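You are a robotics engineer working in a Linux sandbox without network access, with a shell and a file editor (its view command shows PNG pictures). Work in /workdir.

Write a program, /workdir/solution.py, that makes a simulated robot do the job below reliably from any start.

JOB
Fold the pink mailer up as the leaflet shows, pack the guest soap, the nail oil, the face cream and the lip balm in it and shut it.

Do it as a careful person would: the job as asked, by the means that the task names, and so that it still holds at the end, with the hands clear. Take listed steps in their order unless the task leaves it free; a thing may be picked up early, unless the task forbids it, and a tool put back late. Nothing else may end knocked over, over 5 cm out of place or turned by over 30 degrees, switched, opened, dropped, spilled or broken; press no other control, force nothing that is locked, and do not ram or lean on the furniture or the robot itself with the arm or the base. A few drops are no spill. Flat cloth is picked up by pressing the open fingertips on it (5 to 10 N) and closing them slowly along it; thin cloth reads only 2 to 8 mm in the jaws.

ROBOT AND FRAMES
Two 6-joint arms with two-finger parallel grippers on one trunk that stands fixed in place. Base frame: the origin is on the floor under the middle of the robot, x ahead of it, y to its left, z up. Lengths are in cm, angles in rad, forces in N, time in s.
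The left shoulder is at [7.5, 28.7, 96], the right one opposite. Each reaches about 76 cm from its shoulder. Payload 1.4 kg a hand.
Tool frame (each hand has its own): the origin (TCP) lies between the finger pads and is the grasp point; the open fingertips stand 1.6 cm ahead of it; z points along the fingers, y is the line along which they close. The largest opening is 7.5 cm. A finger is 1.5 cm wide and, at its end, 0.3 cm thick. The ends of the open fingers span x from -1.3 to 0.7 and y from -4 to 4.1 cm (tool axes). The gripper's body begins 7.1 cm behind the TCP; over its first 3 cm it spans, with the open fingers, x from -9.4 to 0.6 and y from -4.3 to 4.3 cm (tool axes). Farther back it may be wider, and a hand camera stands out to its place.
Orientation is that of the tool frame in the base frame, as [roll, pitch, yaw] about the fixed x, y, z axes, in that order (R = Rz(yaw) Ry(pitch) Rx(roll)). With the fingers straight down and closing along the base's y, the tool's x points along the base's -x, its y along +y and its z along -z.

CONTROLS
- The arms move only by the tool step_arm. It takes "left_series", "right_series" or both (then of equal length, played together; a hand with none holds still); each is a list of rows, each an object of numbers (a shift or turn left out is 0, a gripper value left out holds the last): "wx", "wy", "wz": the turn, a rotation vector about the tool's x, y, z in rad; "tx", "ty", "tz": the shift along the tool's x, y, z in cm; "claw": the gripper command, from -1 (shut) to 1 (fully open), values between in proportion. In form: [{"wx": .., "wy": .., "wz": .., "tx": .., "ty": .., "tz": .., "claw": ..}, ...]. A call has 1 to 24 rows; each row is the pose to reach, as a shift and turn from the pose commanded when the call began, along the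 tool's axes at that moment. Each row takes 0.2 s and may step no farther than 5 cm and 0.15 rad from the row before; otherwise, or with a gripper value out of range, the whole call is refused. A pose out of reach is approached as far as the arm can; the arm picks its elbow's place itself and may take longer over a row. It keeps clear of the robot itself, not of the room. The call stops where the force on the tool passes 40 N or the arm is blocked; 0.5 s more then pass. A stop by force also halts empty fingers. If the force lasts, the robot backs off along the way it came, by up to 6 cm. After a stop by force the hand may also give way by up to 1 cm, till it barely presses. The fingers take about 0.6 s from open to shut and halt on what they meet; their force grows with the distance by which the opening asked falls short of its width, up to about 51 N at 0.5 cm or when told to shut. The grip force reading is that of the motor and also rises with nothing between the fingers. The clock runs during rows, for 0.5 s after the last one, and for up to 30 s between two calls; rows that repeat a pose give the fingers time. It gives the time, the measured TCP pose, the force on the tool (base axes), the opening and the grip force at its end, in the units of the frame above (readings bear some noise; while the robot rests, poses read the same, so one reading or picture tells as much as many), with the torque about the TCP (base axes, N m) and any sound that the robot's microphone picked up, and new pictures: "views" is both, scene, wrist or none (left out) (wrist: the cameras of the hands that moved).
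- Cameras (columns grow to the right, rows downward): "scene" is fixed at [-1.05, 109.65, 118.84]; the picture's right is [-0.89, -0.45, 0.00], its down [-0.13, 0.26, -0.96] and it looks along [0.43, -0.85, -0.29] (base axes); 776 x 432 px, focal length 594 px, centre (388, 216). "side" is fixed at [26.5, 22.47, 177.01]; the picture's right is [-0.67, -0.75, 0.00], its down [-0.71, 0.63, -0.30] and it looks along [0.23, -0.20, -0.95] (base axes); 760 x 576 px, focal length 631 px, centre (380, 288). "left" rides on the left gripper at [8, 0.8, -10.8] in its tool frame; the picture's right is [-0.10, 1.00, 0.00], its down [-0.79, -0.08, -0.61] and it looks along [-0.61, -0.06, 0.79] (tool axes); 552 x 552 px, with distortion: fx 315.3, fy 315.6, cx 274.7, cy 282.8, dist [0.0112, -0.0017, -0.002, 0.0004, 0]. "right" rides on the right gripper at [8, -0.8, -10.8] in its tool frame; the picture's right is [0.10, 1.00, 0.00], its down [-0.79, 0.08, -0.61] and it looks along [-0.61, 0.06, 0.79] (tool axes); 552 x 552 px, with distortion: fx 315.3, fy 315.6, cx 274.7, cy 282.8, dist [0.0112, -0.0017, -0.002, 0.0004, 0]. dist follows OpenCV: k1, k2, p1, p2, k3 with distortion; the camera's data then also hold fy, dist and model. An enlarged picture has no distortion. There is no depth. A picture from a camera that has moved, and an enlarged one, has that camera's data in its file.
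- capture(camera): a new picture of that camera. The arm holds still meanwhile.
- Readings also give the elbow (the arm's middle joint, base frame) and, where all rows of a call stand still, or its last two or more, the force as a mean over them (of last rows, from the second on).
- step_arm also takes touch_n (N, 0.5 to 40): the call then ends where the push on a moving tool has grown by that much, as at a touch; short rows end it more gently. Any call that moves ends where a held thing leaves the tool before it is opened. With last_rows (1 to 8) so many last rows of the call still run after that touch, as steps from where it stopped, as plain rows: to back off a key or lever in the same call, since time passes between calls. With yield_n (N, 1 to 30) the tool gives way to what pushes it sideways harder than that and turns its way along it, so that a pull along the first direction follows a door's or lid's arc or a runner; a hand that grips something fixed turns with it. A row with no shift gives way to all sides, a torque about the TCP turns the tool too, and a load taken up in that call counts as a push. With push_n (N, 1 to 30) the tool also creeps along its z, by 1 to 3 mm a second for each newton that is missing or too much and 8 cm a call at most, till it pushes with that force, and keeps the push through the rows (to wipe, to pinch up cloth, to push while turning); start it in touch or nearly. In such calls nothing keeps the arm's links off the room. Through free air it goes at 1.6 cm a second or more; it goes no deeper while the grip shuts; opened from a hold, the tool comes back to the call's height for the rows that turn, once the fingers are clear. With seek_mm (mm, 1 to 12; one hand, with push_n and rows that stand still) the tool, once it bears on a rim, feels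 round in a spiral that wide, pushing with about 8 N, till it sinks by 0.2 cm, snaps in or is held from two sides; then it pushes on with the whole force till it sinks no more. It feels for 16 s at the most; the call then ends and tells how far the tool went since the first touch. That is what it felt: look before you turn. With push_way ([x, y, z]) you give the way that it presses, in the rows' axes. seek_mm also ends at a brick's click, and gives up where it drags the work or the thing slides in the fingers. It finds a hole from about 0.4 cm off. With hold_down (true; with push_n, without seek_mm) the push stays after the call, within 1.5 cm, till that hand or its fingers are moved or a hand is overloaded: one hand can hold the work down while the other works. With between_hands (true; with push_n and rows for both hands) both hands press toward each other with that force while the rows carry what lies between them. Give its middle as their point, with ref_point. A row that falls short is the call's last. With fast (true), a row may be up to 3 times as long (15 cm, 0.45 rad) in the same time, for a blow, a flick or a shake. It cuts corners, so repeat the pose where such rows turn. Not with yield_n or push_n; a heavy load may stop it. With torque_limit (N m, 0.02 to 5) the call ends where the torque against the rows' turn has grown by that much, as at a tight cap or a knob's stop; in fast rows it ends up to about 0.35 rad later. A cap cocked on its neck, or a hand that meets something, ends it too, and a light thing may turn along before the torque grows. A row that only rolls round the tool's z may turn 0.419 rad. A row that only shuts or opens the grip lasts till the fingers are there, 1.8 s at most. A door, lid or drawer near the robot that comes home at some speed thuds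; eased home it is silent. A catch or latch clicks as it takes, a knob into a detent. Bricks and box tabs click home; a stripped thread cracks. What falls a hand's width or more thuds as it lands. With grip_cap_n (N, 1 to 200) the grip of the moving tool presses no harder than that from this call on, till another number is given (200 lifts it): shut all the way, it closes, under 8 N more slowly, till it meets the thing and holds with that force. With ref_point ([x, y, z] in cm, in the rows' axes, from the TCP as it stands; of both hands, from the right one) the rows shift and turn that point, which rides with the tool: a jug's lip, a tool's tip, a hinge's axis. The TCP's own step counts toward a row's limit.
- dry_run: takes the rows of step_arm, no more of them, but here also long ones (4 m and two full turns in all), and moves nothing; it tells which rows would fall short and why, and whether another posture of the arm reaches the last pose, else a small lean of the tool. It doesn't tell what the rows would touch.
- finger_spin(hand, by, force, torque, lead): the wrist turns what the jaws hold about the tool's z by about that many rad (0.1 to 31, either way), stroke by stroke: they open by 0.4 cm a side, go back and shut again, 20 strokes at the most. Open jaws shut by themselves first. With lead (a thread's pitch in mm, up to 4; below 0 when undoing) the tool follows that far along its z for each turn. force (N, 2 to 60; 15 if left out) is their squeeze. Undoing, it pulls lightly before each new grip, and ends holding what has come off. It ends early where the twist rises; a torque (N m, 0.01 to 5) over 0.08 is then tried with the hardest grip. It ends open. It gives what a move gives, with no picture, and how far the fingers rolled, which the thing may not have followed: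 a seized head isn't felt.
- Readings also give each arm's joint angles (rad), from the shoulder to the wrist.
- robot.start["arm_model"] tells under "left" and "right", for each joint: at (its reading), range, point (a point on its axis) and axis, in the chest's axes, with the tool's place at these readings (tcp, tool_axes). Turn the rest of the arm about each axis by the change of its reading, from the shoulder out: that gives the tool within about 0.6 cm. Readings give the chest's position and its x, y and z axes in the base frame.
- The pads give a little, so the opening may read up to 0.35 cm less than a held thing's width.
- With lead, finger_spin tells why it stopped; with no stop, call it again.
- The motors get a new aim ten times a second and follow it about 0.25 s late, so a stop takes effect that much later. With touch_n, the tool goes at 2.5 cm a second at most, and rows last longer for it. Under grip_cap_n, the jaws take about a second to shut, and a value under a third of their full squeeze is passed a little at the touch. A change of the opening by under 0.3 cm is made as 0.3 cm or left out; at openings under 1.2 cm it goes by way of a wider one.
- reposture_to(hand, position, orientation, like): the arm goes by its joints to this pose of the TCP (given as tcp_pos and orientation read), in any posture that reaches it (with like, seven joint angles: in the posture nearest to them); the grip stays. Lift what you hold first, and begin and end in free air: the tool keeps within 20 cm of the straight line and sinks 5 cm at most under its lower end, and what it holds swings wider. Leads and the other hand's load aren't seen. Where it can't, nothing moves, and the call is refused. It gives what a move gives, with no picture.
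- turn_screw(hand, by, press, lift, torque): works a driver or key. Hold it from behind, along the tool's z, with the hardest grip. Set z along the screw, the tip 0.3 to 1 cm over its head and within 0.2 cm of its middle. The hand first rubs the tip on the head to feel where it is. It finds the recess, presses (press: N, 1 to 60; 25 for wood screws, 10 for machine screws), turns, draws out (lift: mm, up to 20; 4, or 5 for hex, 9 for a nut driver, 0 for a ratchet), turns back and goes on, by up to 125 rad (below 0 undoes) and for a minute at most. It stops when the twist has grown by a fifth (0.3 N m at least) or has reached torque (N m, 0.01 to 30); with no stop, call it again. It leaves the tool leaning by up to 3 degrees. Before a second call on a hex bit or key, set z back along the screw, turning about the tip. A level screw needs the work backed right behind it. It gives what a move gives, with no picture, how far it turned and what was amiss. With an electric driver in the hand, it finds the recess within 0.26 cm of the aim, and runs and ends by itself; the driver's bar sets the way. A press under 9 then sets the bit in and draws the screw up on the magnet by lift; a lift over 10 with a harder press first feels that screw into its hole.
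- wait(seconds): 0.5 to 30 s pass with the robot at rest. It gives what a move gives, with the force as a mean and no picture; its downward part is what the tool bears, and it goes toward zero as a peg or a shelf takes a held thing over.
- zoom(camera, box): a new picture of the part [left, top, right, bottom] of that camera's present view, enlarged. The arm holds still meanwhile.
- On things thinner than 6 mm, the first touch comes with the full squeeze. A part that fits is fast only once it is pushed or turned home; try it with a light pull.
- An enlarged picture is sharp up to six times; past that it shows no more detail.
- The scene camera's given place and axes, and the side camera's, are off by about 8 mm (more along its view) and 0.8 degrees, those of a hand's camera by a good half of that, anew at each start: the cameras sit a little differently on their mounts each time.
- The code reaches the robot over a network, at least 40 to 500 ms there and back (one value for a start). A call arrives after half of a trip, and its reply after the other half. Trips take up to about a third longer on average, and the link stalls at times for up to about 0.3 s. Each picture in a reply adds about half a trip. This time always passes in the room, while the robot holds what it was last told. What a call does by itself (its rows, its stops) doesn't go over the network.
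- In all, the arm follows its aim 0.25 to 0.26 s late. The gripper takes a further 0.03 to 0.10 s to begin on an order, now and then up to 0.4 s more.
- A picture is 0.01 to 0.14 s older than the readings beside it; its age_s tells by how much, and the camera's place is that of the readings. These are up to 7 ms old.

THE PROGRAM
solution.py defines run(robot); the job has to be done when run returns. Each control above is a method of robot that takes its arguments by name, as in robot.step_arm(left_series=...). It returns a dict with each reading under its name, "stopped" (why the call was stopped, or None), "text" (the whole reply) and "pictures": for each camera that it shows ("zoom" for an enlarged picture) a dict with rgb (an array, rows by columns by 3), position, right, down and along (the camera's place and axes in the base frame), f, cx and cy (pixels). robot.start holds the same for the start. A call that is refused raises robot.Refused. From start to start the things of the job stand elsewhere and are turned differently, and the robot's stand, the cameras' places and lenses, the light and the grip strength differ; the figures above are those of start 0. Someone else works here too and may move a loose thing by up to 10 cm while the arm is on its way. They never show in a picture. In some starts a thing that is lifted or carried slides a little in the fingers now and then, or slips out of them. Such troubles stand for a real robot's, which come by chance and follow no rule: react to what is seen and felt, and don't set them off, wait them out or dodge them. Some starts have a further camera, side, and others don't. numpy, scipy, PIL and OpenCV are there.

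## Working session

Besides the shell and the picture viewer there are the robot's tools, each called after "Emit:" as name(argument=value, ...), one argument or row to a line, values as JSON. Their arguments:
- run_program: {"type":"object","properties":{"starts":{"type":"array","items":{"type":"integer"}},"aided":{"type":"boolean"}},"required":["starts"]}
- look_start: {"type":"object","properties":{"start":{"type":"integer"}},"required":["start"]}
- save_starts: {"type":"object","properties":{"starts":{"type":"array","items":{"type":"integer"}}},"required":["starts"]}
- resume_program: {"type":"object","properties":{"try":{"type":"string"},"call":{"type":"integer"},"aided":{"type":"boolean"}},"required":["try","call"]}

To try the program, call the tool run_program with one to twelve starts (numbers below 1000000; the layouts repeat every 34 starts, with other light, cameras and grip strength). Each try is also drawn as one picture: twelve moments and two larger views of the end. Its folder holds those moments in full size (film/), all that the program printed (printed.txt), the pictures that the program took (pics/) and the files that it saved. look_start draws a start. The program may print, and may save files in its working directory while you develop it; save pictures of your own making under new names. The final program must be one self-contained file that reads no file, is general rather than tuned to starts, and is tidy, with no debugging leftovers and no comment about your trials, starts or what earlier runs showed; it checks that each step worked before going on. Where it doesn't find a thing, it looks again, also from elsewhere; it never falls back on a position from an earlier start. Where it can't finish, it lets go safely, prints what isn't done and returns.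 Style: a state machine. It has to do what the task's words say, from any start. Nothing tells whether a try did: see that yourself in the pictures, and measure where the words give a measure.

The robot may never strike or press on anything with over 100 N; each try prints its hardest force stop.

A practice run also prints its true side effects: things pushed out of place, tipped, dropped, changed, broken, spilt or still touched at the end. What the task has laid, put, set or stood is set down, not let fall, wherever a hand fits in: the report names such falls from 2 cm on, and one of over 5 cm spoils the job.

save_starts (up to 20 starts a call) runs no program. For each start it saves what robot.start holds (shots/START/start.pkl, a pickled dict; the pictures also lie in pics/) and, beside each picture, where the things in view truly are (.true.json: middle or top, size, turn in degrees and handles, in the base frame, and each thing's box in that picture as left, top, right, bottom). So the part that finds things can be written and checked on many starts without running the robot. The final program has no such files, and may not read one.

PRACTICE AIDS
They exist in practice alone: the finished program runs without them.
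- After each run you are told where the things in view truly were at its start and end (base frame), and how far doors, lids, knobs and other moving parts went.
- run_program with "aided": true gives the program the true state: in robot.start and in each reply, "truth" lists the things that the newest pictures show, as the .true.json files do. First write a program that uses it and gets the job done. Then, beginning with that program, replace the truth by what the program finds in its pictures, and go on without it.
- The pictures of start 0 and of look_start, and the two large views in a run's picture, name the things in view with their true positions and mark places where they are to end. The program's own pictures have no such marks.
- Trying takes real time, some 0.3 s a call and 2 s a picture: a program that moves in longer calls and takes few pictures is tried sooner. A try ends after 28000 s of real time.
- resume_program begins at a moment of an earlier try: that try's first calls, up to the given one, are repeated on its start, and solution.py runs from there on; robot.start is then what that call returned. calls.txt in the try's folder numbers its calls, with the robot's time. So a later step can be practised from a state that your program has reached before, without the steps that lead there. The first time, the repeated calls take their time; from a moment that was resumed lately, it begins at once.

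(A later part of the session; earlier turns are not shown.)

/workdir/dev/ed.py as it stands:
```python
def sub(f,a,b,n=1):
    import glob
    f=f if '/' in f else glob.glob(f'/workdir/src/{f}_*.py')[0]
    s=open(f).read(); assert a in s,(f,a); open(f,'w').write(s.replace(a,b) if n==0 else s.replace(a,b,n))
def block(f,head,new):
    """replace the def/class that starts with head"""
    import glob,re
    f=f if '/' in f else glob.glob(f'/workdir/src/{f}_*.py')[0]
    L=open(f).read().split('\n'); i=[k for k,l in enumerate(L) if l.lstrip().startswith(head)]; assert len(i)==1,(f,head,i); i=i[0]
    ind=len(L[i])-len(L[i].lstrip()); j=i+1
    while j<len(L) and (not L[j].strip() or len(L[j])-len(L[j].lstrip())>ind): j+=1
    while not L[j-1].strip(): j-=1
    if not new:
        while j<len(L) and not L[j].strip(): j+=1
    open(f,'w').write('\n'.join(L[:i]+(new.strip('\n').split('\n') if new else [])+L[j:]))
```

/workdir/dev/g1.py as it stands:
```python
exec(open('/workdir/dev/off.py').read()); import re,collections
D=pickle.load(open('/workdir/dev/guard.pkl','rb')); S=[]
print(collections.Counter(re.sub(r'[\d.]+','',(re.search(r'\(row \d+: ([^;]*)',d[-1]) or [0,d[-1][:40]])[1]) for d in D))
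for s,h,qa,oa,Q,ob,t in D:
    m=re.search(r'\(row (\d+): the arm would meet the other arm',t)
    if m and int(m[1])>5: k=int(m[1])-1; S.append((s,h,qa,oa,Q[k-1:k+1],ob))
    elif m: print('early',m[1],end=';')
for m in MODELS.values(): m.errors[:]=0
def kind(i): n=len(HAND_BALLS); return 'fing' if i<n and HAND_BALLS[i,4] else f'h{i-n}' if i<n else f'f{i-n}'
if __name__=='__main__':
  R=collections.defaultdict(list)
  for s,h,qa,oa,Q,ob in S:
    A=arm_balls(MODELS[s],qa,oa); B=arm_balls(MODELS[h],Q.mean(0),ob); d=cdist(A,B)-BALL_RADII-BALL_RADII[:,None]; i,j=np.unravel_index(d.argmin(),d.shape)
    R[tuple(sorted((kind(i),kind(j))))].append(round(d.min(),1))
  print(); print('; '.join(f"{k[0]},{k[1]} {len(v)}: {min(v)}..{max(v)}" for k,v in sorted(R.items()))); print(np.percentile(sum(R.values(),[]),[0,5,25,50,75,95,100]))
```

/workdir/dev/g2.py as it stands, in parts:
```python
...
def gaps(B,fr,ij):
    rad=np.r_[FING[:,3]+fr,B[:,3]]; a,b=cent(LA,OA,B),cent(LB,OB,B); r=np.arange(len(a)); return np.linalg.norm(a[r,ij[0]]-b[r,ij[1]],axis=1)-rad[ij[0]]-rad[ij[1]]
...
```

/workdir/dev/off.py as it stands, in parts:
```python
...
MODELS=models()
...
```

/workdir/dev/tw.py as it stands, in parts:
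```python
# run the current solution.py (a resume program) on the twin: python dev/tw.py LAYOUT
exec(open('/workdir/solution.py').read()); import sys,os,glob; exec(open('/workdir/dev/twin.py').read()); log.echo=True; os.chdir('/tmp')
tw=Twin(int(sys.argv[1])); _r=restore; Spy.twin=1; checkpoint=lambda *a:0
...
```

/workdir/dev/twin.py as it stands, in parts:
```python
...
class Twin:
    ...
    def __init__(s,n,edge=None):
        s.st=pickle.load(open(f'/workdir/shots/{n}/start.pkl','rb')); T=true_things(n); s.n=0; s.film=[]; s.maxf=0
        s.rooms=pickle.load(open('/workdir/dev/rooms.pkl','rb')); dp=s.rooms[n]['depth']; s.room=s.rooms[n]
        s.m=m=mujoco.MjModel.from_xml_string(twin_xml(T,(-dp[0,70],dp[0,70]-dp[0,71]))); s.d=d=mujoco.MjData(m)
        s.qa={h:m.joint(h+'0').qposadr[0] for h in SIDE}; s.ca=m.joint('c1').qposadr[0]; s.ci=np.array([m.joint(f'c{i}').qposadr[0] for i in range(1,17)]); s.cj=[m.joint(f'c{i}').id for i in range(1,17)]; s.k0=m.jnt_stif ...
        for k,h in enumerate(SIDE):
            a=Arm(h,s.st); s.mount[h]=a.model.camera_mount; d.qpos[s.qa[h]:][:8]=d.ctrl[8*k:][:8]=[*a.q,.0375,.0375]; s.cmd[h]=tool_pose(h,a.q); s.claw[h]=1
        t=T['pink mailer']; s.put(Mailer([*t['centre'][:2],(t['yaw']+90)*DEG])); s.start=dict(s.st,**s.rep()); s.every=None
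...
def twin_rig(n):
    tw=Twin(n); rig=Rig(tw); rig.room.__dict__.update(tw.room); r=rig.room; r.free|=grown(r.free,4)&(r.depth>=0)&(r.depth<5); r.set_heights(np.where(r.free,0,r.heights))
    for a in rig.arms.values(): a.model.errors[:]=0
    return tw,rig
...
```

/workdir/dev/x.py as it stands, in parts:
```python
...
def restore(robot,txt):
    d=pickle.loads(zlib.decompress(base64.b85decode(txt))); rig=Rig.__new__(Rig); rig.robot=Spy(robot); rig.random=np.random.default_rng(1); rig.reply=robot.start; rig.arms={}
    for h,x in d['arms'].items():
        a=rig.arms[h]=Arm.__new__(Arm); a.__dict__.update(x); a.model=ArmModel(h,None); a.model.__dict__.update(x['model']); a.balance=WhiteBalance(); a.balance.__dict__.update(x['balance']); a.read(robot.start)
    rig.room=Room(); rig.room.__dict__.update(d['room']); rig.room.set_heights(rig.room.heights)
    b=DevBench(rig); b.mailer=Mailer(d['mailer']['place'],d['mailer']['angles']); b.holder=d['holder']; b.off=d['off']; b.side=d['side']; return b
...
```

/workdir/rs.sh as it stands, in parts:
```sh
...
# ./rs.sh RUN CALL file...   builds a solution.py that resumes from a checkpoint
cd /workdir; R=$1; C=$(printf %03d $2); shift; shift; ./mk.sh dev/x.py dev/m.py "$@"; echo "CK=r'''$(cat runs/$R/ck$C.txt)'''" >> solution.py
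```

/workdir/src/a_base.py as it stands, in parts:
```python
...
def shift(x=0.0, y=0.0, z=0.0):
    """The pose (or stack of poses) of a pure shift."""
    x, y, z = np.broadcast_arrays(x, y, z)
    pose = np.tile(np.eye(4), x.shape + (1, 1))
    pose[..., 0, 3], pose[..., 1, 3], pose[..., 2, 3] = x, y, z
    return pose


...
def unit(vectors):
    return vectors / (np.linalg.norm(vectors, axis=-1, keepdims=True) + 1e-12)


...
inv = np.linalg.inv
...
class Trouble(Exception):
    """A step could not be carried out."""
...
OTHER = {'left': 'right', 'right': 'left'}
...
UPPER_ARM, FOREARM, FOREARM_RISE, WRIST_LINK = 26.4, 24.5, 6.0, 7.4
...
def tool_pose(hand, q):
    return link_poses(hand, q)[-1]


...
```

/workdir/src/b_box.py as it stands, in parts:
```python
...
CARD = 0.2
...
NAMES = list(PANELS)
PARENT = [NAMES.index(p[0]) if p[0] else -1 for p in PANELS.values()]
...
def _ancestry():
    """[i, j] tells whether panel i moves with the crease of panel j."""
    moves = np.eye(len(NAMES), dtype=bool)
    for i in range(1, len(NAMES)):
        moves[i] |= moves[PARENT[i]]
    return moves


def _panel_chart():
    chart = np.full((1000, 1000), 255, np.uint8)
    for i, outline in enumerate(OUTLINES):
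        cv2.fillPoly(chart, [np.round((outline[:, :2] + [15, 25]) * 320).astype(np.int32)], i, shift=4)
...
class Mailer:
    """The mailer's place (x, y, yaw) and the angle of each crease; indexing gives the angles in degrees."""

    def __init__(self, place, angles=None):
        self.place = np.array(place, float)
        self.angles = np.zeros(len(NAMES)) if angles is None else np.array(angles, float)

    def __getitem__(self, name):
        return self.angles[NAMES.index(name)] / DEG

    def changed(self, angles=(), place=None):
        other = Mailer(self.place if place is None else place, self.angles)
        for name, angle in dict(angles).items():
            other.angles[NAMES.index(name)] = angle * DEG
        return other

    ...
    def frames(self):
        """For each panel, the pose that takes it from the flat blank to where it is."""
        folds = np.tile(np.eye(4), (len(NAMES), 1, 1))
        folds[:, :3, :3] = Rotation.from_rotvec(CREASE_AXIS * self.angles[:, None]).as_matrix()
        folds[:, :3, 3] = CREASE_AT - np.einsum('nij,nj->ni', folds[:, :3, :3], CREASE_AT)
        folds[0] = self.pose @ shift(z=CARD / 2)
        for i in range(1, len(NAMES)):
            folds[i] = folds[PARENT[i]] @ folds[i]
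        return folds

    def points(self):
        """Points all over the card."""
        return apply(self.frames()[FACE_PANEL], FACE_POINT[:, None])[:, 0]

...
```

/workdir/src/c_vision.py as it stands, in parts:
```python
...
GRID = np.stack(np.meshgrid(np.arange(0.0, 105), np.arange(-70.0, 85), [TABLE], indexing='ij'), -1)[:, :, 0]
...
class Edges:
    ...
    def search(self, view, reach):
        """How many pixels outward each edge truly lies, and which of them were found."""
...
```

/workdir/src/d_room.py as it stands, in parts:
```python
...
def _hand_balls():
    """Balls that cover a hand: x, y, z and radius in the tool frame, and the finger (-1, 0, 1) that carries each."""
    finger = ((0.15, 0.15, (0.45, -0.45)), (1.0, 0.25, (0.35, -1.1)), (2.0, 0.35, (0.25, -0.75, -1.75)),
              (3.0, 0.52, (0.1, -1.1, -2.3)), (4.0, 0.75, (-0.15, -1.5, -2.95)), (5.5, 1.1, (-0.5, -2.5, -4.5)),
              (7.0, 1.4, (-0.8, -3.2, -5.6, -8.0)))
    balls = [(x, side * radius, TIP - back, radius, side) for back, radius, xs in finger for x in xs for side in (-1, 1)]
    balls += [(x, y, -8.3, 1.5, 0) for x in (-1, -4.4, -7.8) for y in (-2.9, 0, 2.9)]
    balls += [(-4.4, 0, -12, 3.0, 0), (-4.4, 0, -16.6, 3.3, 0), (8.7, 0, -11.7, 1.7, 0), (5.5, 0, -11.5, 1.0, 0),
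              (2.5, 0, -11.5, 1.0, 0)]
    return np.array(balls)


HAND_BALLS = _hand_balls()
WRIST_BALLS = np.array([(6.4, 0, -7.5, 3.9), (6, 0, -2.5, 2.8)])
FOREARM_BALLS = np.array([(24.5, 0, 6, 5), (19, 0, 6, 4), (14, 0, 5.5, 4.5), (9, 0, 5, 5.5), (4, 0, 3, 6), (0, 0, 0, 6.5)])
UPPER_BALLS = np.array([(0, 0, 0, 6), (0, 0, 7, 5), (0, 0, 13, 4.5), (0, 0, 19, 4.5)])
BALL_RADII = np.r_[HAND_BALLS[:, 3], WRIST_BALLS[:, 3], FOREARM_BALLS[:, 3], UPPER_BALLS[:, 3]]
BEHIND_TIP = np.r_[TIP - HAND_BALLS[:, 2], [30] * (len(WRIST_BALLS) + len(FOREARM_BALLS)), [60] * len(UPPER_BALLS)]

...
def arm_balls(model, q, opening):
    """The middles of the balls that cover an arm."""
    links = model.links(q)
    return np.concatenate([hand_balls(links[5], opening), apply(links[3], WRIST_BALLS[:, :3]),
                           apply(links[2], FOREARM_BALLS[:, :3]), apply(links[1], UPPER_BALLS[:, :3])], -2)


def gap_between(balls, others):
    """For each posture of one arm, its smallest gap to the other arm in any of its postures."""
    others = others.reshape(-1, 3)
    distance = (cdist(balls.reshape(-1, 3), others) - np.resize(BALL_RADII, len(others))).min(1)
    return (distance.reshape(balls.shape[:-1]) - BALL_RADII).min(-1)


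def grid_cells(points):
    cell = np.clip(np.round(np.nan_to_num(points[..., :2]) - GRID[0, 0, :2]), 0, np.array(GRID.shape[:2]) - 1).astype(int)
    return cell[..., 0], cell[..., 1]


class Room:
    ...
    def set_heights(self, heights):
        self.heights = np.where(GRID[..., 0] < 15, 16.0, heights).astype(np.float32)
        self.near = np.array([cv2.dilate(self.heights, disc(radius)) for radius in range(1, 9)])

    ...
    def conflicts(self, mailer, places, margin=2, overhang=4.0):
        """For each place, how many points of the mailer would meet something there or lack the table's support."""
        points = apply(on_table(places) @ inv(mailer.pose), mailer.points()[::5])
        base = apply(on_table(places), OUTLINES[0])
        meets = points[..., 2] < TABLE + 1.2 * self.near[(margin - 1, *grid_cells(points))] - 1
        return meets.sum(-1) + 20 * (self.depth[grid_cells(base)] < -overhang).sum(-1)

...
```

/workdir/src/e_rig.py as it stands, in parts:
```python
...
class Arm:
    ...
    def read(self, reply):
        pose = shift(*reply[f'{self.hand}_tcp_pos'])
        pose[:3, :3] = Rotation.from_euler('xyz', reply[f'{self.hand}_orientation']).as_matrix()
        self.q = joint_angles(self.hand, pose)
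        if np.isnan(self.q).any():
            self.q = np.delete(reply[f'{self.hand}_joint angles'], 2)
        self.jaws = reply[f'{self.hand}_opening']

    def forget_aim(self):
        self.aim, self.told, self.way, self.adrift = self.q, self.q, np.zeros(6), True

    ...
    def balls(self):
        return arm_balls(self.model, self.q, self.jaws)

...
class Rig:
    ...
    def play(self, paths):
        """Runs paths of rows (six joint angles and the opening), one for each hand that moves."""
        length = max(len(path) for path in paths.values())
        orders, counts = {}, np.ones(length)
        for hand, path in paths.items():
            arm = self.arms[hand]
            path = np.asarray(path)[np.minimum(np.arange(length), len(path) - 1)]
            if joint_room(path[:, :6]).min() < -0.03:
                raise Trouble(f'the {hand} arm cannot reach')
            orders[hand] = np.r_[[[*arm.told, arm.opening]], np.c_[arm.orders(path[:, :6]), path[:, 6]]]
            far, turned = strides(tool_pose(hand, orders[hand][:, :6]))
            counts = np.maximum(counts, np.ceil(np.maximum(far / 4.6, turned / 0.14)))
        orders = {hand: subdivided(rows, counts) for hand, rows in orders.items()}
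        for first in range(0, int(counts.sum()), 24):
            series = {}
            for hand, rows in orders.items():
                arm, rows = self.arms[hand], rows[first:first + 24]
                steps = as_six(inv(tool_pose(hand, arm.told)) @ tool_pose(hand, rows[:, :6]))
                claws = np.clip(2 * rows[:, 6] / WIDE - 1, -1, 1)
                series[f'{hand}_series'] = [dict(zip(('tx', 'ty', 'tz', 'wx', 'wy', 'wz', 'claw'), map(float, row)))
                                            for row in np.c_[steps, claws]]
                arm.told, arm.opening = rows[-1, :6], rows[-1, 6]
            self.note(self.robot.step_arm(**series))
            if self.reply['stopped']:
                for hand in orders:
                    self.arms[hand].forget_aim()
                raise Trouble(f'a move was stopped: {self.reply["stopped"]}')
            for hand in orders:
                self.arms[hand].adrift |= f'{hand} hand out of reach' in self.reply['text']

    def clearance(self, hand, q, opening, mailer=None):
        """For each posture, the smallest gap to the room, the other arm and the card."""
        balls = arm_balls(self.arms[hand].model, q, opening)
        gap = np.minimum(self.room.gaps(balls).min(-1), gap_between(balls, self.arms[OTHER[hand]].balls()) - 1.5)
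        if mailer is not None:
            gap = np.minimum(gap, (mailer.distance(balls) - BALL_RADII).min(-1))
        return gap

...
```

```bash
cd /workdir && python - <<'EOF'
exec(open('dev/ed.py').read())
sub('d',"FOREARM_BALLS = np.array([(24.5, 0, 6, 5), (19, 0, 6, 4), (14, 0, 5.5, 4.5), (9, 0, 5, 5.5), (4, 0, 3, 6), (0, 0, 0, 6.5)])",
"FOREARM_BALLS = np.array([(25, 0, 5.7, 5.2), (20.5, 0, 5.8, 5.2), (15, 0, 5, 5.7), (9, 0, 4.5, 6.8), (2.5, 0, 4.5, 8.4),\n                          (-0.5, 0, 0, 6.8)])")
sub('d',"(6.4, 0, -7.5, 3.9), (6, 0, -2.5, 2.8)","(6.7, 0, -7.6, 3.7), (6.4, 0, -4.5, 3.2)")
sub('d',"(8.7, 0, -11.7, 1.7)","(9, 0, -12.1, 1.6)")
sub('d',"for x in (-1, -4.4, -7.8) for y in (-2.9, 0, 2.9)","for x in (-0.7, -4.4, -8.1) for y in (-3.1, 0, 3.1)")
EOF
python dev/g2.py | head -30
```

```text
Counter({'the arm would meet the other arm': 1105, 'every row is in reach': 186, "the arm would meet the robot's body": 93, 'joint  at its end ( is at the shoulder)': 37, 'joint ,  at its end ( is at the shoulder)': 2})
1105
all [-4.26 -3.17 -2.33 -1.48 -0.88 -0.34  0.28  0.78  1.92]
5 [-1.  -2.9 -8.3  1.5] 48 [-2.54 -1.2   0.17  0.65]
5 [-1.   0.  -8.3  1.5] 10 [-2.13 -1.8  -1.32 -1.15]
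5 [-1.   2.9 -8.3  1.5] 38 [-2.3  -1.04  0.67  0.83]
5 [-4.4 -2.9 -8.3  1.5] 16 [-2.06 -1.4  -0.04  0.02]
5 [-4.4  0.  -8.3  1.5] 6 [-2.11 -1.83 -1.64 -1.6 ]
5 [-4.4  2.9 -8.3  1.5] 16 [-2.05 -1.09 -0.33 -0.11]
5 [-7.8 -2.9 -8.3  1.5] 41 [-1.8  -0.74  0.32  0.57]
5 [-7.8  0.  -8.3  1.5] 33 [-2.29 -1.38  0.82  1.01]
5 [-7.8  2.9 -8.3  1.5] 53 [-2.16 -0.99  0.25  0.63]
5 [ -4.4   0.  -12.    3. ] 50 [-2.57 -1.65 -0.24  0.06]
5 [ -4.4   0.  -16.6   3.3] 29 [-1.45 -0.49  0.68  0.77]
5 [  8.7   0.  -11.7   1.7] 141 [-2.07 -1.06 -0.01  1.92]
5 [  5.5   0.  -11.5   1. ] 38 [-1.98 -1.25 -0.22  1.92]
5 [  2.5   0.  -11.5   1. ] 11 [-1.57 -1.14 -0.35 -0.32]
3 [ 6.7  0.  -7.6  3.7] 500 [-2.04 -0.68  0.3   1.51]
3 [ 6.4  0.  -4.5  3.2] 124 [-2.3  -0.7   0.28  0.79]
2 [25.   0.   5.7  5.2] 188 [-1.74 -0.47  0.26  0.84]
2 [20.5  0.   5.8  5.2] 87 [-1.89 -1.16 -0.05  1.63]
2 [15.   0.   5.   5.7] 70 [-3.46 -2.13 -0.63  0.09]
2 [9.  0.  4.5 6.8] 31 [-3.19 -1.72 -0.32 -0.15]
2 [2.5 0.  4.5 8.4] 27 [-1.38 -0.41  0.06  0.16]
2 [-0.5  0.   0.   6.8] 6 [-1.41 -0.84 -0.66 -0.64]
1 [0. 0. 0. 6.] 1 [-1.4 -1.4 -1.4 -1.4]
1 [0. 0. 7. 5.] 3 [-1.82 -1.37 -1.33 -1.32]
1 [ 0.   0.  13.   4.5] 4 [-1.35 -1.19 -1.14 -1.14]
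1 [ 0.   0.  19.   4.5] 3 [-0.61 -0.28 -0.11 -0.1 ]
ff [-2.23 -1.44 -0.32  0.27]Traceback (most recent call last):
  File "<stdin>", line 5, in <module>
  File "<string>", line 4, in sub
AssertionError: ('/workdir/src/d_room.py', '(8.7, 0, -11.7, 1.7)')
```

```bash
cd /workdir && cat > /tmp/a.py <<'EOF'
exec(open('/workdir/dev/off.py').read()); import re
D=pickle.load(open('/workdir/dev/guard.pkl','rb'))
for m in MODELS.values(): m.errors[:]=0
n=len(HAND_BALLS); R=[]
def slab(B): return np.hypot(np.maximum(B[...,0]-15,0),np.maximum(np.abs(B[...,2]-87)-3,0))-BALL_RADII
ok=[]
for s,h,qa,oa,Q,ob,t in D:
    m=re.search(r"\(row (\d+): the arm would meet the robot's body",t)
    rows=[int(x) for x in re.findall(r'\d+',t.split('(')[0])] if 'short' in t else []
    g=slab(arm_balls(MODELS[h],Q,ob))[:,:-4].min(1)
    ok+=[g[k] for k in range(min(rows+[25])-1)]
    if m:
        k=int(m[1])-1; B=arm_balls(MODELS[h],Q[k],ob); g=slab(B)[:-4]; i=g.argmin(); R.append((g[i].round(1),k,i-n,B[i].round(1).tolist(),Q[k].round(2).tolist()))
for r in sorted(R)[-14:]: print(r)
print(np.sort(ok)[:20])
EOF
python /tmp/a.py; cat src/c_vision.py
```

```text
(np.float64(6.5), 3, np.int64(-3), [11.5, -28.2, 98.2], [-0.12, -0.4, 2.53, 0.81, 0.93, -0.05])
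(np.float64(7.0), 3, np.int64(-53), [18.7, -15.7, 96.1], [0.5, -0.69, 2.35, 0.95, 1.4, -0.11])
(np.float64(7.3), 2, np.int64(-54), [18.9, 17.6, 96.4], [1.4, -0.7, 2.42, 1.02, 2.2, -0.0])
(np.float64(7.7), 2, np.int64(-53), [18.8, 27.4, 96.9], [0.48, -1.2, 2.45, 1.11, 1.63, 0.27])
(np.float64(7.8), 1, np.int64(-54), [19.4, -25.3, 96.6], [-0.56, -0.35, 2.32, 1.38, 0.84, -0.19])
(np.float64(7.9), 2, np.int64(7), [-14.3, -18.4, 104.7], [-0.52, -1.23, 2.58, 1.34, 0.55, -0.02])
(np.float64(8.1), 2, np.int64(-53), [16.3, -6.1, 98.1], [1.76, 0.08, 1.96, 1.36, 2.75, 0.55])
(np.float64(8.3), 2, np.int64(-3), [10.2, 24.4, 100.0], [0.78, -0.94, 2.47, 0.77, 2.12, 0.32])
(np.float64(8.5), 2, np.int64(-3), [4.5, -32.0, 100.2], [-0.67, -1.13, 2.4, 1.41, 0.69, -0.86])
(np.float64(9.0), 2, np.int64(-54), [14.8, 22.4, 99.2], [1.49, -1.1, 2.34, 1.35, 2.16, 0.43])
(np.float64(10.1), 2, np.int64(-53), [18.7, -20.4, 99.6], [1.81, -0.72, 2.44, 1.36, 2.6, 0.34])
(np.float64(10.4), 2, np.int64(-54), [21.0, -25.2, 98.7], [-0.19, -1.02, 2.39, 1.13, 0.9, -0.2])
(np.float64(10.4), 2, np.int64(-3), [10.2, 31.1, 102.1], [-0.61, -0.4, 2.32, 1.41, 0.36, -0.74])
(np.float64(10.5), 2, np.int64(-27), [15.9, -20.7, 101.5], [1.56, -0.66, 2.38, 1.4, 2.78, 0.37])
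[-1.7  -1.65 -1.57 -1.41 -1.4  -1.39 -1.26 -1.2  -1.14 -1.1  -1.03 -0.95 -0.95 -0.75 -0.75 -0.75 -0.75 -0.75 -0.65 -0.64]


# ---------------------------------------------------------------- seeing

def disc(radius):
    return cv2.getStructuringElement(cv2.MORPH_ELLIPSE, (2 * radius + 1, 2 * radius + 1))


def grown(mask, radius):
    return cv2.dilate(mask.astype(np.uint8), disc(radius)) > 0


def opened(mask, radius):
    return cv2.morphologyEx(mask.astype(np.uint8), cv2.MORPH_OPEN, disc(radius)) > 0


def sample(image, pixels, outside=0.0):
    """Reads an image between its pixels."""
    return ndimage.map_coordinates(image, [pixels[..., 1], pixels[..., 0]], np.float32, order=1, cval=outside)


def tints(rgb):
    """Red against green, blue against green, and brightness."""
    smooth = cv2.GaussianBlur(rgb.astype(np.float32), (0, 0), 1.0) + 2
    return np.log(smooth[..., 0] / smooth[..., 1]), np.log(smooth[..., 2] / smooth[..., 1]), smooth.mean(2)


class WhiteBalance:
    """Takes a camera's colour cast from the grey table, which fills most of its pictures."""

    def __init__(self):
        self.counts = np.zeros((30, 50))

    def correct(self, rgb):
        red, blue, light = tints(rgb)
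        lit = (light > 90) & (light < 235)
        self.counts += np.histogram2d(red[lit], blue[lit], self.counts.shape, [[-0.17, 0.13], [-0.25, 0.25]])[0]
        i, j = np.unravel_index(cv2.GaussianBlur(self.counts, (0, 0), 1.5).argmax(), self.counts.shape)
        return rgb * np.exp([0.165 - 0.01 * i, 0, 0.245 - 0.01 * j]).astype(np.float32)


class View:
    """A hand camera's picture, without distortion and colour cast, and the camera's true pose."""

    def __init__(self, picture, balance, hand, q, way, pose, robot_balls):
        self.hand, self.q, self.way, self.pose = hand, q, way, pose
        self.focal = picture['f']
        self.centre = np.array([picture['cx'], picture['cy']]) - 0.5
        lens = np.array([[self.focal, 0, self.centre[0]], [0, picture.get('fy', self.focal), self.centre[1]], [0, 0, 1]])
        plain = lens.copy()
        plain[1, 1] = self.focal
        rgb = cv2.undistort(np.ascontiguousarray(picture['rgb']), lens, np.array(picture.get('dist', np.zeros(5))), None, plain)
        self.rgb = balance.correct(rgb)
        red, blue, light = tints(self.rgb)
        robot = np.zeros(light.shape, np.uint8)
        for pixel, depth, radius in zip(*self.project(robot_balls[:, :3]), robot_balls[:, 3]):
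            if depth > 3:
                cv2.circle(robot, tuple(int(c) for c in pixel), int(self.focal * radius / depth), 1, -1)
        self.pink = (red > 0.12) & (blue > -0.1) & (blue < 0.75 * red) & (light > np.where(robot, 65, 30))
        self.wood = (red > 0.06) & (blue < -0.17) & (light > 60)
        self.hidden = grown((opened((light < 80) & ~self.pink, 4) | (rgb.max(2) == 0) | (robot > 0)) & ~self.pink, 3)

    def project(self, points):
        local = (points - self.pose[:3, 3]) @ self.pose[:3, :3]
        return local[..., :2] / np.maximum(local[..., 2:], 0.01) * self.focal + self.centre, local[..., 2]

    def on_level(self, pixels, height):
        """Where the rays through these pixels meet a level plane."""
        rays = np.c_[(pixels - self.centre) / self.focal, np.ones(len(pixels))] @ self.pose[:3, :3].T
        return self.pose[:3, 3] + rays * (height - self.pose[2, 3]) / np.minimum(rays[:, 2:], -1e-3)

    def from_above(self, image, outside=0.0):
        """The image laid on the table's grid."""
        return sample(image, self.project(GRID)[0], outside)


GRID = np.stack(np.meshgrid(np.arange(0.0, 105), np.arange(-70.0, 85), [TABLE], indexing='ij'), -1)[:, :, 0]


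def find_flat_blank(views):
    """The place of the flat blank that fits the pink in the views best, and the share of it that is seen."""
    pink = sum(view.from_above(view.pink) for view in views)
    seen = sum(1 - view.from_above(view.hidden, 1.0) for view in views)
    evidence = np.pad((2 * pink - seen) / np.maximum(seen, 1), 29).astype(np.float32)
    patch = np.stack(np.meshgrid(np.arange(-29.0, 30), np.arange(-29.0, 30), [0.0], indexing='ij'), -1)[:, :, 0]
    best = (-1.0, None)
    for yaw in np.arange(-180, 180, 3) * DEG:
        shape = (panel_at(patch @ turn(EZ, yaw)[:3, :3]) != 255).astype(np.float32)
        score = cv2.matchTemplate(evidence, shape, cv2.TM_CCORR) / shape.sum()
        cell = np.unravel_index(score.argmax(), score.shape)
        if score[cell] > best[0]:
            best = (score[cell], np.array([*GRID[cell][:2], yaw]))
    return best[1], best[0]


def card_hits(frames, eye, points):
    """For each panel, at which fraction of the way from the eye to each point the ray meets it; inf if not."""
    back = inv(frames)
    start, end = apply(back, eye[None]), apply(back, points)
    fraction = start[..., 2] / (start[..., 2] - end[..., 2] + 1e-9)
    meets = panel_at(start + fraction[..., None] * (end - start)) == np.arange(len(frames))[:, None]
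    return np.where(meets & (fraction > 0), fraction, np.inf)


class Edges:
    """The points of the mailer's edges that a view should show."""

    def __init__(self, mailer, view):
        self.frames = mailer.frames()
        eye = view.pose[:3, 3]
        frames = self.frames[RIM_PANEL]
        point = apply(frames, RIM_POINT[:, None])[:, 0]
        outward, normal = np.einsum('nij,nj->ni', frames[:, :3, :3], RIM_OUT), frames[:, :3, 2]
        across = unit(np.cross(point - eye, np.cross(normal, outward)))
        across *= np.sign((across * outward).sum(1))[:, None]
        point = point + CARD / 2 * np.sign((across * normal).sum(1))[:, None] * normal
        pixel, depth = view.project(point)
        shown = (depth > 3) & (sample(view.hidden, pixel, 1.0) < 0.01)
        point, across, pixel, depth, panel, cut = (a[shown] for a in (point, across, pixel, depth, RIM_PANEL, RIM_CUT))
        reach = np.linalg.norm(point - eye, axis=1)
        inside = card_hits(self.frames, eye, point - 0.12 * across)
        inside[panel, np.arange(len(panel))] = np.inf
        beside = card_hits(self.frames, eye, point + across * (4.5 * depth / view.focal)[:, None])
        outline, behind = np.isinf(beside.min(0)), self.frames[beside.argmin(0)]
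        stands_out = (np.abs(((point - behind[:, :3, 3]) * behind[:, :3, 2]).sum(1)) > 0.6) & (beside.min(0) > 1)
        shown = ((inside.min(0) - 1) * reach > -0.3) & (outline | stands_out)
        self.point, self.across, self.pixel, self.panel, self.outline = (
            a[shown] for a in (point, across, pixel, panel, outline))
        step = (view.project(self.point + 0.01 * self.across)[0] - self.pixel) / 0.01
        self.scale, self.normal = np.linalg.norm(step, axis=1), unit(step)

    def profiles(self, image, offsets, outside=0.0):
        return sample(image, self.pixel[:, None] + offsets[:, None] * self.normal[:, None], outside)

    def search(self, view, reach):
        """How many pixels outward each edge truly lies, and which of them were found."""
        rows = np.arange(len(self.pixel))
        if reach > 4:
            offsets = np.arange(-reach - 4.0, reach + 5)
            pink = self.profiles(view.pink, offsets)
            bare = 1 - pink - 3 * self.profiles(view.hidden, offsets, 1.0)
            n = len(offsets)
            step = sum(pink[:, 4 - k:n - 4 - k] + bare[:, 4 + k:n - 4 + k] for k in range(1, 5)) / 8
            best = (step - 0.15 * np.abs(offsets[4:-4]) / reach).argmax(1)
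            return offsets[4:-4][best], self.outline & (step[rows, best] > 0.8)
        offsets = np.arange(-reach - 2, reach + 2.01, 0.25)
        red, green, blue = (ndimage.gaussian_filter1d(self.profiles(view.rgb[..., k], offsets), 2.5) for k in range(3))
        red, green, blue = (c[:, :-8] - c[:, 8:] for c in (red, green, blue))
        step = np.where(self.outline[:, None], np.hypot(red - green, blue - green), np.abs(red + green + blue) / 3)
        weight = np.maximum(step - 0.7 * step.max(1, keepdims=True), 1e-9)
        found = (weight * offsets[4:-4]).sum(1) / weight.sum(1)
        return found, (step.max(1) > 8) & (np.abs(found) < reach)

    def slopes(self, mailer, view):
        """How the edges move in the picture with the mailer's place, its creases and the camera's pose."""
        pull = self.across * self.scale[:, None]
        moment = np.cross(self.point, pull)
        axes = np.einsum('nij,nj->ni', self.frames[:, :3, :3], CREASE_AXIS)
        pivots = apply(self.frames, CREASE_AT[:, None])[:, 0]
        by_crease = (moment @ axes.T - pull @ np.cross(axes, pivots).T) * MOVES_WITH[self.panel]
        by_place = np.c_[pull[:, :2], np.cross(self.point - mailer.pose[:3, 3], pull)[:, 2]]
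        by_camera = -np.c_[pull @ view.pose[:3, :3], np.cross(self.point - view.pose[:3, 3], pull) @ view.pose[:3, :3]]
        return np.c_[by_place, by_crease], by_camera


def locate_camera(mailer, view):
    """The camera's pose in the frame of a mailer of known shape and its information matrix, or None."""
    for reach in (40, 30, 20, 14, 8, 5, 3, 3, 3):
        edges = Edges(mailer, view)
        miss, found = edges.search(view, reach)
        if found.sum() < 50:
            return None
        miss, slopes = miss[found], edges.slopes(mailer, view)[1][found]
        noise = reach / 3 if reach > 4 else 0.5
        damping = np.diag([1, 1, 1, 100, 100, 100]) * (1 if reach > 10 else 0.01)
        change = np.zeros(6)
        for _ in range(4):
            weighted = slopes.T / (noise**2 + (miss - slopes @ change)**2)
            information = weighted @ slopes
            change = np.linalg.solve(information + damping, weighted @ miss)
        view.pose = view.pose @ nudge(change)
    if (np.abs(miss - slopes @ change) < 0.8).sum() < 0.7 * len(found):
        return None
    return inv(mailer.pose) @ view.pose, information


def refine(mailer, views, spread, reaches=(12, 8, 5, 3, 3, 2)):
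    """Fits place and creases, whose errors have about this spread, to the edges in the views."""
    spread = np.r_[spread, np.tile([0.05] * 3 + [0.12 * DEG] * 3, len(views))]
    total, count = np.zeros(len(spread)), 3 + len(NAMES)
    for reach in reaches:
        misses, rows = [], []
        for k, view in enumerate(views):
            edges = Edges(mailer, view)
            miss, found = edges.search(view, reach)
            slopes = np.zeros((len(miss), len(spread)))
            slopes[:, :count], slopes[:, count + 6 * k:count + 6 * k + 6] = edges.slopes(mailer, view)
            misses.append(miss[found])
            rows.append(slopes[found])
        miss, slopes, change = np.concatenate(misses), np.concatenate(rows), np.zeros(len(spread))
        for noise in np.array([3, 2, 1, 1]) * (reach / 3 if reach > 4 else 0.5):
            weighted = slopes.T / (noise**2 + (miss - slopes @ change)**2) / 4
            information = weighted @ slopes + np.diag(spread**-2.0)
            change = np.linalg.solve(information, weighted @ miss - total / spread**2)
        total[:count] += change[:count]
        mailer = Mailer(mailer.place + change[:3], mailer.angles + change[3:count])
    return mailer, np.sqrt(np.diag(inv(information)))[:count]


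class Calibration:
    """Fits the errors of both arms to views of the flat blank, which may lie elsewhere from view to view."""

    def __init__(self, models):
        self.models = models
        self.views, self.poses, self.weights, self.spots = [], [], [], []
        self.places = []

    def add(self, view, moved=False):
        """Takes in a view; tells whether it showed the blank well enough."""
        place, share = find_flat_blank([view])
        located = locate_camera(Mailer(place), view) if share > 0.3 else None
        if located is None:
            view.pose = self.models[view.hand].camera(view.q, view.way)
            return False
        scatter = 9 * inv(located[1]) + np.diag([0.03] * 3 + [0.1 * DEG] * 3)**2
        self.views.append(view)
        self.poses.append(located[0])
        self.weights.append(inv(np.linalg.cholesky(scatter)))
        self.spots.append(self.spots[-1] + moved if self.spots else 0)
        best = self._fit(np.array(self.spots))
        if best[0] > 60 + 12 * len(self.views):
            order = np.arange(len(self.spots))
            splits = [self._fit(self.spots + (order >= k)) for k in order[1:] if self.spots[k] == self.spots[k - 1]]
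            best = min([best] + [fit for fit in splits if fit[0] < 0.6 * best[0]], key=lambda fit: fit[0])
        self.misfit, self.spots, self.places, errors = best
        for model, found in zip(self.models.values(), errors):
            model.errors = found
        for seen in self.views:
            seen.pose = self.models[seen.hand].camera(seen.q, seen.way)
        return True

    def count(self, hand):
        return sum(view.hand == hand for view in self.views)

    def _fit(self, spots):
        poses, weights = np.array(self.poses), np.array(self.weights)
        q, way = np.array([v.q for v in self.views]), np.array([v.way for v in self.views])
        own = [np.array([v.hand == hand for v in self.views]) for hand in self.models]

        def unpack(x):
            return ArmModel.USUAL + ArmModel.SPREAD * x[:72].reshape(2, 36), x[72:].reshape(-1, 3)

        def cameras(errors):
            result = np.zeros_like(poses)
            for model, rows, guess in zip(self.models.values(), own, errors):
                result[rows] = model.camera(q[rows], way[rows], guess)
            return result

        def misses(x):
            errors, places = unpack(x)
            six = as_six(inv(on_table(places)[spots] @ poses) @ cameras(errors))
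            return np.r_[np.einsum('nij,nj->ni', weights, six).ravel(), x[:72]]

        blanks = cameras([ArmModel.USUAL] * 2) @ inv(poses)
        firsts = blanks[np.searchsorted(spots, np.arange(spots[-1] + 1))]
        x = np.r_[np.zeros(72), np.c_[firsts[:, :2, 3], np.arctan2(firsts[:, 1, 0], firsts[:, 0, 0])].ravel()]
        for _ in range(3):
            miss = misses(x)
            slopes = np.array([misses(x + step) - miss for step in 1e-5 * np.eye(len(x))]).T / 1e-5
            x = x - np.linalg.lstsq(slopes, miss, rcond=None)[0]
        errors, places = unpack(x)
        return (misses(x)**2).sum(), [int(spot) for spot in spots], places, errors
```

```bash
cd /workdir && cat > /tmp/a.py <<'EOF'
exec(open('/workdir/dev/off.py').read()); import re
D=pickle.load(open('/workdir/dev/guard.pkl','rb'))
for m in MODELS.values(): m.errors[:]=0
n=len(HAND_BALLS); R=[]
def parts(B):
    s=(np.hypot(np.maximum(B[...,0]-15,0),np.maximum(np.abs(B[...,2]-87)-3,0))-BALL_RADII)[...,:-4].min(-1)
    m=(np.hypot(B[...,0]+1,B[...,1])-4-BALL_RADII).min(-1)
    o=(np.linalg.norm(B[...,:n+2,None,:]-B[...,None,-4:,:],axis=-1)-BALL_RADII[:n+2,None]-BALL_RADII[-4:]).min((-1,-2))
    return np.stack([s,m,o],-1)
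ok=[]
for s,h,qa,oa,Q,ob,t in D:
    m=re.search(r"\(row (\d+): the arm would meet the robot's body",t)
    rows=[int(x) for x in re.findall(r'\d+',t.split('(')[0])] if 'short' in t else []
    g=parts(arm_balls(MODELS[h],Q,ob))
    ok+=[g[k] for k in range(min(rows+[25])-1)]
    if m:
        k=int(m[1])-1; R.append((g[k].min().round(1),k,g[k].round(1).tolist(),Q[k].round(2).tolist(),tool_pose(h,Q[k])[:3,3].round().tolist()))
for r in sorted(R)[-16:]: print(r)
print([float(r[0]) for r in sorted(R)])
print(np.sort(ok,0)[:20].T)
EOF
python /tmp/a.py
```

```text
(np.float64(-0.6), 2, [7.3, 7.4, -0.6], [1.4, -0.7, 2.42, 1.02, 2.2, -0.0], [18.0, 18.0, 98.0])
(np.float64(-0.5), 2, [-0.5, 10.7, 5.5], [0.67, 0.27, 2.42, 0.33, 0.7, 0.16], [16.0, 5.0, 84.0])
(np.float64(-0.4), 2, [-0.3, 10.4, -0.4], [1.11, 0.05, 2.51, 0.81, 2.59, 0.63], [24.0, 23.0, 88.0])
(np.float64(-0.3), 2, [-0.3, 19.4, 5.1], [0.16, 0.12, 2.48, 0.87, 1.18, 1.17], [19.0, 18.0, 85.0])
(np.float64(-0.3), 2, [1.3, 21.7, -0.3], [-0.2, 0.54, 2.34, 1.02, 1.03, -0.35], [17.0, -25.0, 83.0])
(np.float64(-0.2), 2, [-0.2, 18.9, 7.7], [0.2, 0.34, 2.54, 0.6, 0.6, -1.01], [17.0, -16.0, 81.0])
(np.float64(-0.2), 3, [7.0, 18.8, -0.2], [0.5, -0.69, 2.35, 0.95, 1.4, -0.11], [21.0, -19.0, 97.0])
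(np.float64(-0.1), 2, [-0.1, 21.5, 3.4], [-0.09, 0.23, 2.37, 1.09, 1.24, 1.05], [19.0, 22.0, 86.0])
(np.float64(0.1), 2, [0.1, 20.6, 6.4], [0.34, 0.55, 2.15, 1.31, 1.23, -1.87], [19.0, 24.0, 82.0])
(np.float64(0.5), 2, [0.5, 19.8, 9.4], [0.12, 0.79, 2.12, 1.25, 0.68, -1.43], [19.0, -18.0, 82.0])
(np.float64(0.6), 2, [0.6, 6.6, 9.5], [0.92, 0.17, 2.18, 1.01, 1.73, 1.32], [18.0, 12.0, 85.0])
(np.float64(0.9), 2, [0.9, 19.5, 1.5], [0.05, 0.65, 2.27, 1.02, 0.79, -0.48], [17.0, 19.0, 83.0])
(np.float64(1.0), 2, [1.0, 17.6, 8.3], [0.56, 0.38, 2.15, 1.35, 1.25, -1.62], [17.0, -21.0, 86.0])
(np.float64(1.3), 2, [1.3, 21.1, 6.2], [0.14, 0.38, 2.22, 1.12, 1.46, 1.08], [20.0, -22.0, 84.0])
(np.float64(1.5), 2, [1.5, 17.1, 5.5], [0.5, 0.29, 2.3, 0.93, 1.4, 0.53], [17.0, -18.0, 83.0])
(np.float64(3.1), 3, [3.1, 21.5, 3.3], [-0.09, 0.49, 2.33, 0.91, 1.45, 0.41], [18.0, 27.0, 80.0])
[-8.0, -7.0, -6.4, -5.2, -5.0, -4.9, -4.6, -4.4, -4.3, -4.2, -4.2, -4.2, -4.1, -4.1, -4.1, -4.1, -3.8, -3.7, -3.5, -3.3, -3.1, -3.1, -3.1, -3.0, -3.0, -2.9, -2.8, -2.6, -2.6, -2.5, -2.4, -2.4, -2.4, -2.3, -2.2, -2.2, -2.1, -2.1, -2.0, -1.9, -1.9, -1.9, -1.9, -1.8, -1.8, -1.8, -1.8, -1.7, -1.7, -1.7, -1.7, -1.7, -1.7, -1.7, -1.7, -1.7, -1.7, -1.7, -1.6, -1.5, -1.4, -1.3, -1.3, -1.2, -1.2, -1.2, -1.1, -1.0, -1.0, -0.9, -0.9, -0.8, -0.8, -0.8, -0.7, -0.7, -0.6, -0.6, -0.5, -0.4, -0.3, -0.3, -0.2, -0.2, -0.1, 0.1, 0.5, 0.6, 0.9, 1.0, 1.3, 1.5, 3.1]
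[[-1.7  -1.65 -1.57 -1.41 -1.4  -1.39 -1.26 -1.2  -1.14 -1.1  -1.03 -0.95 -0.95 -0.75 -0.75 -0.75 -0.75 -0.75 -0.65 -0.64]
 [-3.4  -3.39 -3.34 -3.3  -3.26 -3.24 -3.2  -3.2  -3.14 -3.14 -3.07 -2.99 -2.96 -2.71 -2.49 -2.41 -2.37 -2.26 -2.08 -2.08]
 [-1.67 -1.45 -1.41 -1.18 -1.11 -1.05 -1.01 -0.98 -0.87 -0.79 -0.7  -0.61 -0.56 -0.54 -0.46 -0.42 -0.39 -0.35 -0.33 -0.26]]
```

```bash
cd /workdir && cat > /tmp/a.py <<'EOF'
exec(open('/workdir/dev/off.py').read()); import re
D=pickle.load(open('/workdir/dev/guard.pkl','rb'))
for m in MODELS.values(): m.errors[:]=0
n=len(HAND_BALLS); OK=[];NO=[]
for s,h,qa,oa,Q,ob,t in D:
    m=re.search(r"\(row (\d+): the arm would meet the robot's body",t)
    rows=[int(x) for x in re.findall(r'\d+',t.split('(')[0])] if 'short' in t else []
    B=arm_balls(MODELS[h],Q,ob); OK+=list(B[:min(rows+[25])-1])
    if m:
        B=B[int(m[1])-1]
        if (cdist(B[:n+2],B[-4:])-BALL_RADII[:n+2,None]-BALL_RADII[-4:]).min()>0 and (np.hypot(B[...,0]+1,B[...,1])-4-BALL_RADII).min()>0: NO.append(B)
OK=np.array(OK);NO=np.array(NO)
for zl in (84,82,80,78,0):
  for zh in (90,91):
    f=lambda B:(np.hypot(np.maximum(B[...,0]-15,0),np.maximum(np.maximum(B[...,2]-zh,zl-B[...,2]),0))-BALL_RADII)[...,:-4].min(-1)
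    print(zl,zh,np.sort(f(NO))[-8:],np.sort(f(OK))[:8])
zl=84
for B in NO[np.argsort(f(NO))[-6:]]:
    i=np.argmin((B[:,0]-BALL_RADII)[:n+2]); print(i-n,B[i],BALL_RADII[i])
EOF
python /tmp/a.py
```

```text
84 90 [0.05 0.49 0.61 0.92 1.   1.3  1.48 3.15] [-1.7  -1.65 -1.57 -1.41 -1.4  -1.39 -1.26 -1.2 ]
84 91 [0.05 0.15 0.49 0.58 1.   1.3  1.48 3.07] [-1.7 -1.7 -1.7 -1.7 -1.7 -1.7 -1.7 -1.7]
82 90 [0.05 0.49 0.61 0.85 0.92 1.   1.3  2.27] [-1.7  -1.65 -1.57 -1.41 -1.4  -1.39 -1.26 -1.2 ]
82 91 [0.05 0.15 0.49 0.58 0.85 1.   1.3  2.27] [-1.7 -1.7 -1.7 -1.7 -1.7 -1.7 -1.7 -1.7]
80 90 [0.05 0.49 0.61 0.85 0.88 1.   1.29 1.3 ] [-1.7  -1.65 -1.57 -1.41 -1.4  -1.39 -1.26 -1.2 ]
80 91 [0.05 0.15 0.49 0.58 0.85 1.   1.29 1.3 ] [-1.7 -1.7 -1.7 -1.7 -1.7 -1.7 -1.7 -1.7]
78 90 [0.05 0.49 0.61 0.64 0.85 1.   1.2  1.3 ] [-1.7  -1.65 -1.57 -1.41 -1.4  -1.39 -1.26 -1.2 ]
78 91 [0.05 0.15 0.49 0.58 0.85 1.   1.2  1.3 ] [-1.7 -1.7 -1.7 -1.7 -1.7 -1.7 -1.7 -1.7]
0 90 [0.05 0.49 0.61 0.64 0.85 1.   1.2  1.3 ] [-1.7  -1.65 -1.57 -1.41 -1.4  -1.39 -1.26 -1.2 ]
0 91 [0.05 0.15 0.49 0.58 0.85 1.   1.2  1.3 ] [-1.7 -1.7 -1.7 -1.7 -1.7 -1.7 -1.7 -1.7]
-53 [ 15.64 -17.27  84.46] 0.15
-3 [ 9.98  5.46 95.79] 1.7
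-51 [ 16.15 -21.22  84.78] 0.15
-54 [ 16.45 -24.21  84.8 ] 0.15
-3 [ 13.81 -17.38  97.41] 1.7
-3 [17.78 25.21 94.87] 1.7
```

```bash
cd /workdir
cp -r src /tmp/src_old; python - <<'EOF'
exec(open('dev/ed.py').read())
# mailer may lie on another panel
sub('b','''    def __init__(self, place, angles=None):
        self.place = np.array(place, float)
''','''    def __init__(self, place, angles=None, lying='base'):
        self.place = np.array(place, float)
        self.lying = lying
''')
sub('b','''    def changed(self, angles=(), place=None):
        other = Mailer(self.place if place is None else place, self.angles)''','''    def changed(self, angles=(), place=None, lying='base'):
        other = Mailer(self.place if place is None else place, self.angles, lying)''')
sub('b','''        folds[0] = self.pose @ shift(z=CARD / 2)
        for i in range(1, len(NAMES)):
            folds[i] = folds[PARENT[i]] @ folds[i]
        return folds
''','''        for i in range(1, len(NAMES)):
            folds[i] = folds[PARENT[i]] @ folds[i]
        return self.pose @ shift(z=CARD / 2) @ inv(folds[NAMES.index(self.lying)]) @ folds

    def frame(self, name):
        """One panel's pose in the mailer's own frame."""
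        return inv(self.pose) @ self.frames()[NAMES.index(name)]
''')
sub('b','"""The mailer\'s place (x, y, yaw) and the angle of each crease; indexing gives the angles in degrees."""','"""The mailer\'s place (x, y, yaw), its creases\' angles (in degrees when indexed) and the panel that it lies on."""')
sub('d','''def grid_cells(''','''def body_gap(balls):
    """For each posture of an arm, its smallest gap to the robot's platform, its mast and its own upper arm."""
    x, y, z = np.moveaxis(balls, -1, 0)
    platform = np.hypot(np.maximum(x - 15.5, 0), np.maximum(np.abs(z - 86) - 4, 0))
    shoulder, upward = balls[..., -4:-3, :], unit(balls[..., -1:, :] - balls[..., -4:-3, :])
    along = np.clip(((balls - shoulder) * upward).sum(-1, keepdims=True), 0, UPPER_ARM)
    upper_arm = np.linalg.norm(balls - shoulder - along * upward, axis=-1) - 5.5
    return (np.minimum(np.hypot(x + 1, y) - 4, np.where(BEHIND_TIP < 30, np.minimum(platform, upper_arm), 99)) - BALL_RADII).min(-1)


def grid_cells(''')
sub('d',"[30] * (len(WRIST_BALLS) + len(FOREARM_BALLS))","[20] * len(WRIST_BALLS), [30] * len(FOREARM_BALLS)")
sub('d',"self.heights = np.where(GRID[..., 0] < 15, 16.0, heights).astype(np.float32)","self.heights = heights.astype(np.float32)")
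sub('d',"        return meets.sum(-1) + 20","        meets |= (points[..., 0] < 17) & (points[..., 2] > 81)\n        return meets.sum(-1) + 20")
sub('e','''        gap = np.minimum(self.room.gaps(balls).min(-1), gap_between(balls, self.arms[OTHER[hand]].balls()) - 1.5)
''','''        gap = np.min([self.room.gaps(balls).min(-1), body_gap(balls), gap_between(balls, self.arms[OTHER[hand]].balls()) - 1.5], 0)
''')
sub('e','''            if self.reply['stopped']:
                for hand in orders:
                    self.arms[hand].forget_aim()
                raise Trouble(f'a move was stopped: {self.reply["stopped"]}')
            for hand in orders:
                self.arms[hand].adrift |= f'{hand} hand out of reach' in self.reply['text']
''','''            if self.reply['stopped'] or 'hand out of reach' in self.reply['text']:
                for hand in orders:
                    self.arms[hand].forget_aim()
                raise Trouble(f'a move was cut short: {self.reply["stopped"] or "out of reach"}')
''')
sub('dev/x.py',"rig.room.set_heights(rig.room.heights)","rig.room.set_heights(np.where(rig.room.depth<0,-5,rig.room.heights))")
sub('dev/twin.py',"r.set_heights(np.where(r.free,0,r.heights))","r.set_heights(np.where(r.depth<0,-5,np.where(r.free,0,r.heights)))")
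EOF
python - <<'EOF'
import pickle
R=pickle.load(open('/workdir/dev/rooms.pkl','rb'))
for n,r in R.items(): d=r['depth']; print(n,-d[0,70],d[0,70]-d[0,71])
EOF
ls runs/013_*/ck* shots | head -60
```

```text
4 26.5 0.06500000000000128
5 28.0 -0.03500000000000014
12 27.75 0.08999999999999986
15 22.0 0.02499999999999858
18 20.0 -0.03500000000000014
20 28.0 -0.03999999999999915
runs/013_start15/ck044.txt
runs/013_start15/ck060.txt
runs/013_start4/ck043.txt
runs/013_start4/ck059.txt
runs/013_start7/ck045.txt
runs/013_start7/ck062.txt
runs/013_start7/ck081.txt

shots:
0
1
10
11
12
13
14
15
16
17
18
19
2
20
21
22
3
4
5
6
7
8
9
```

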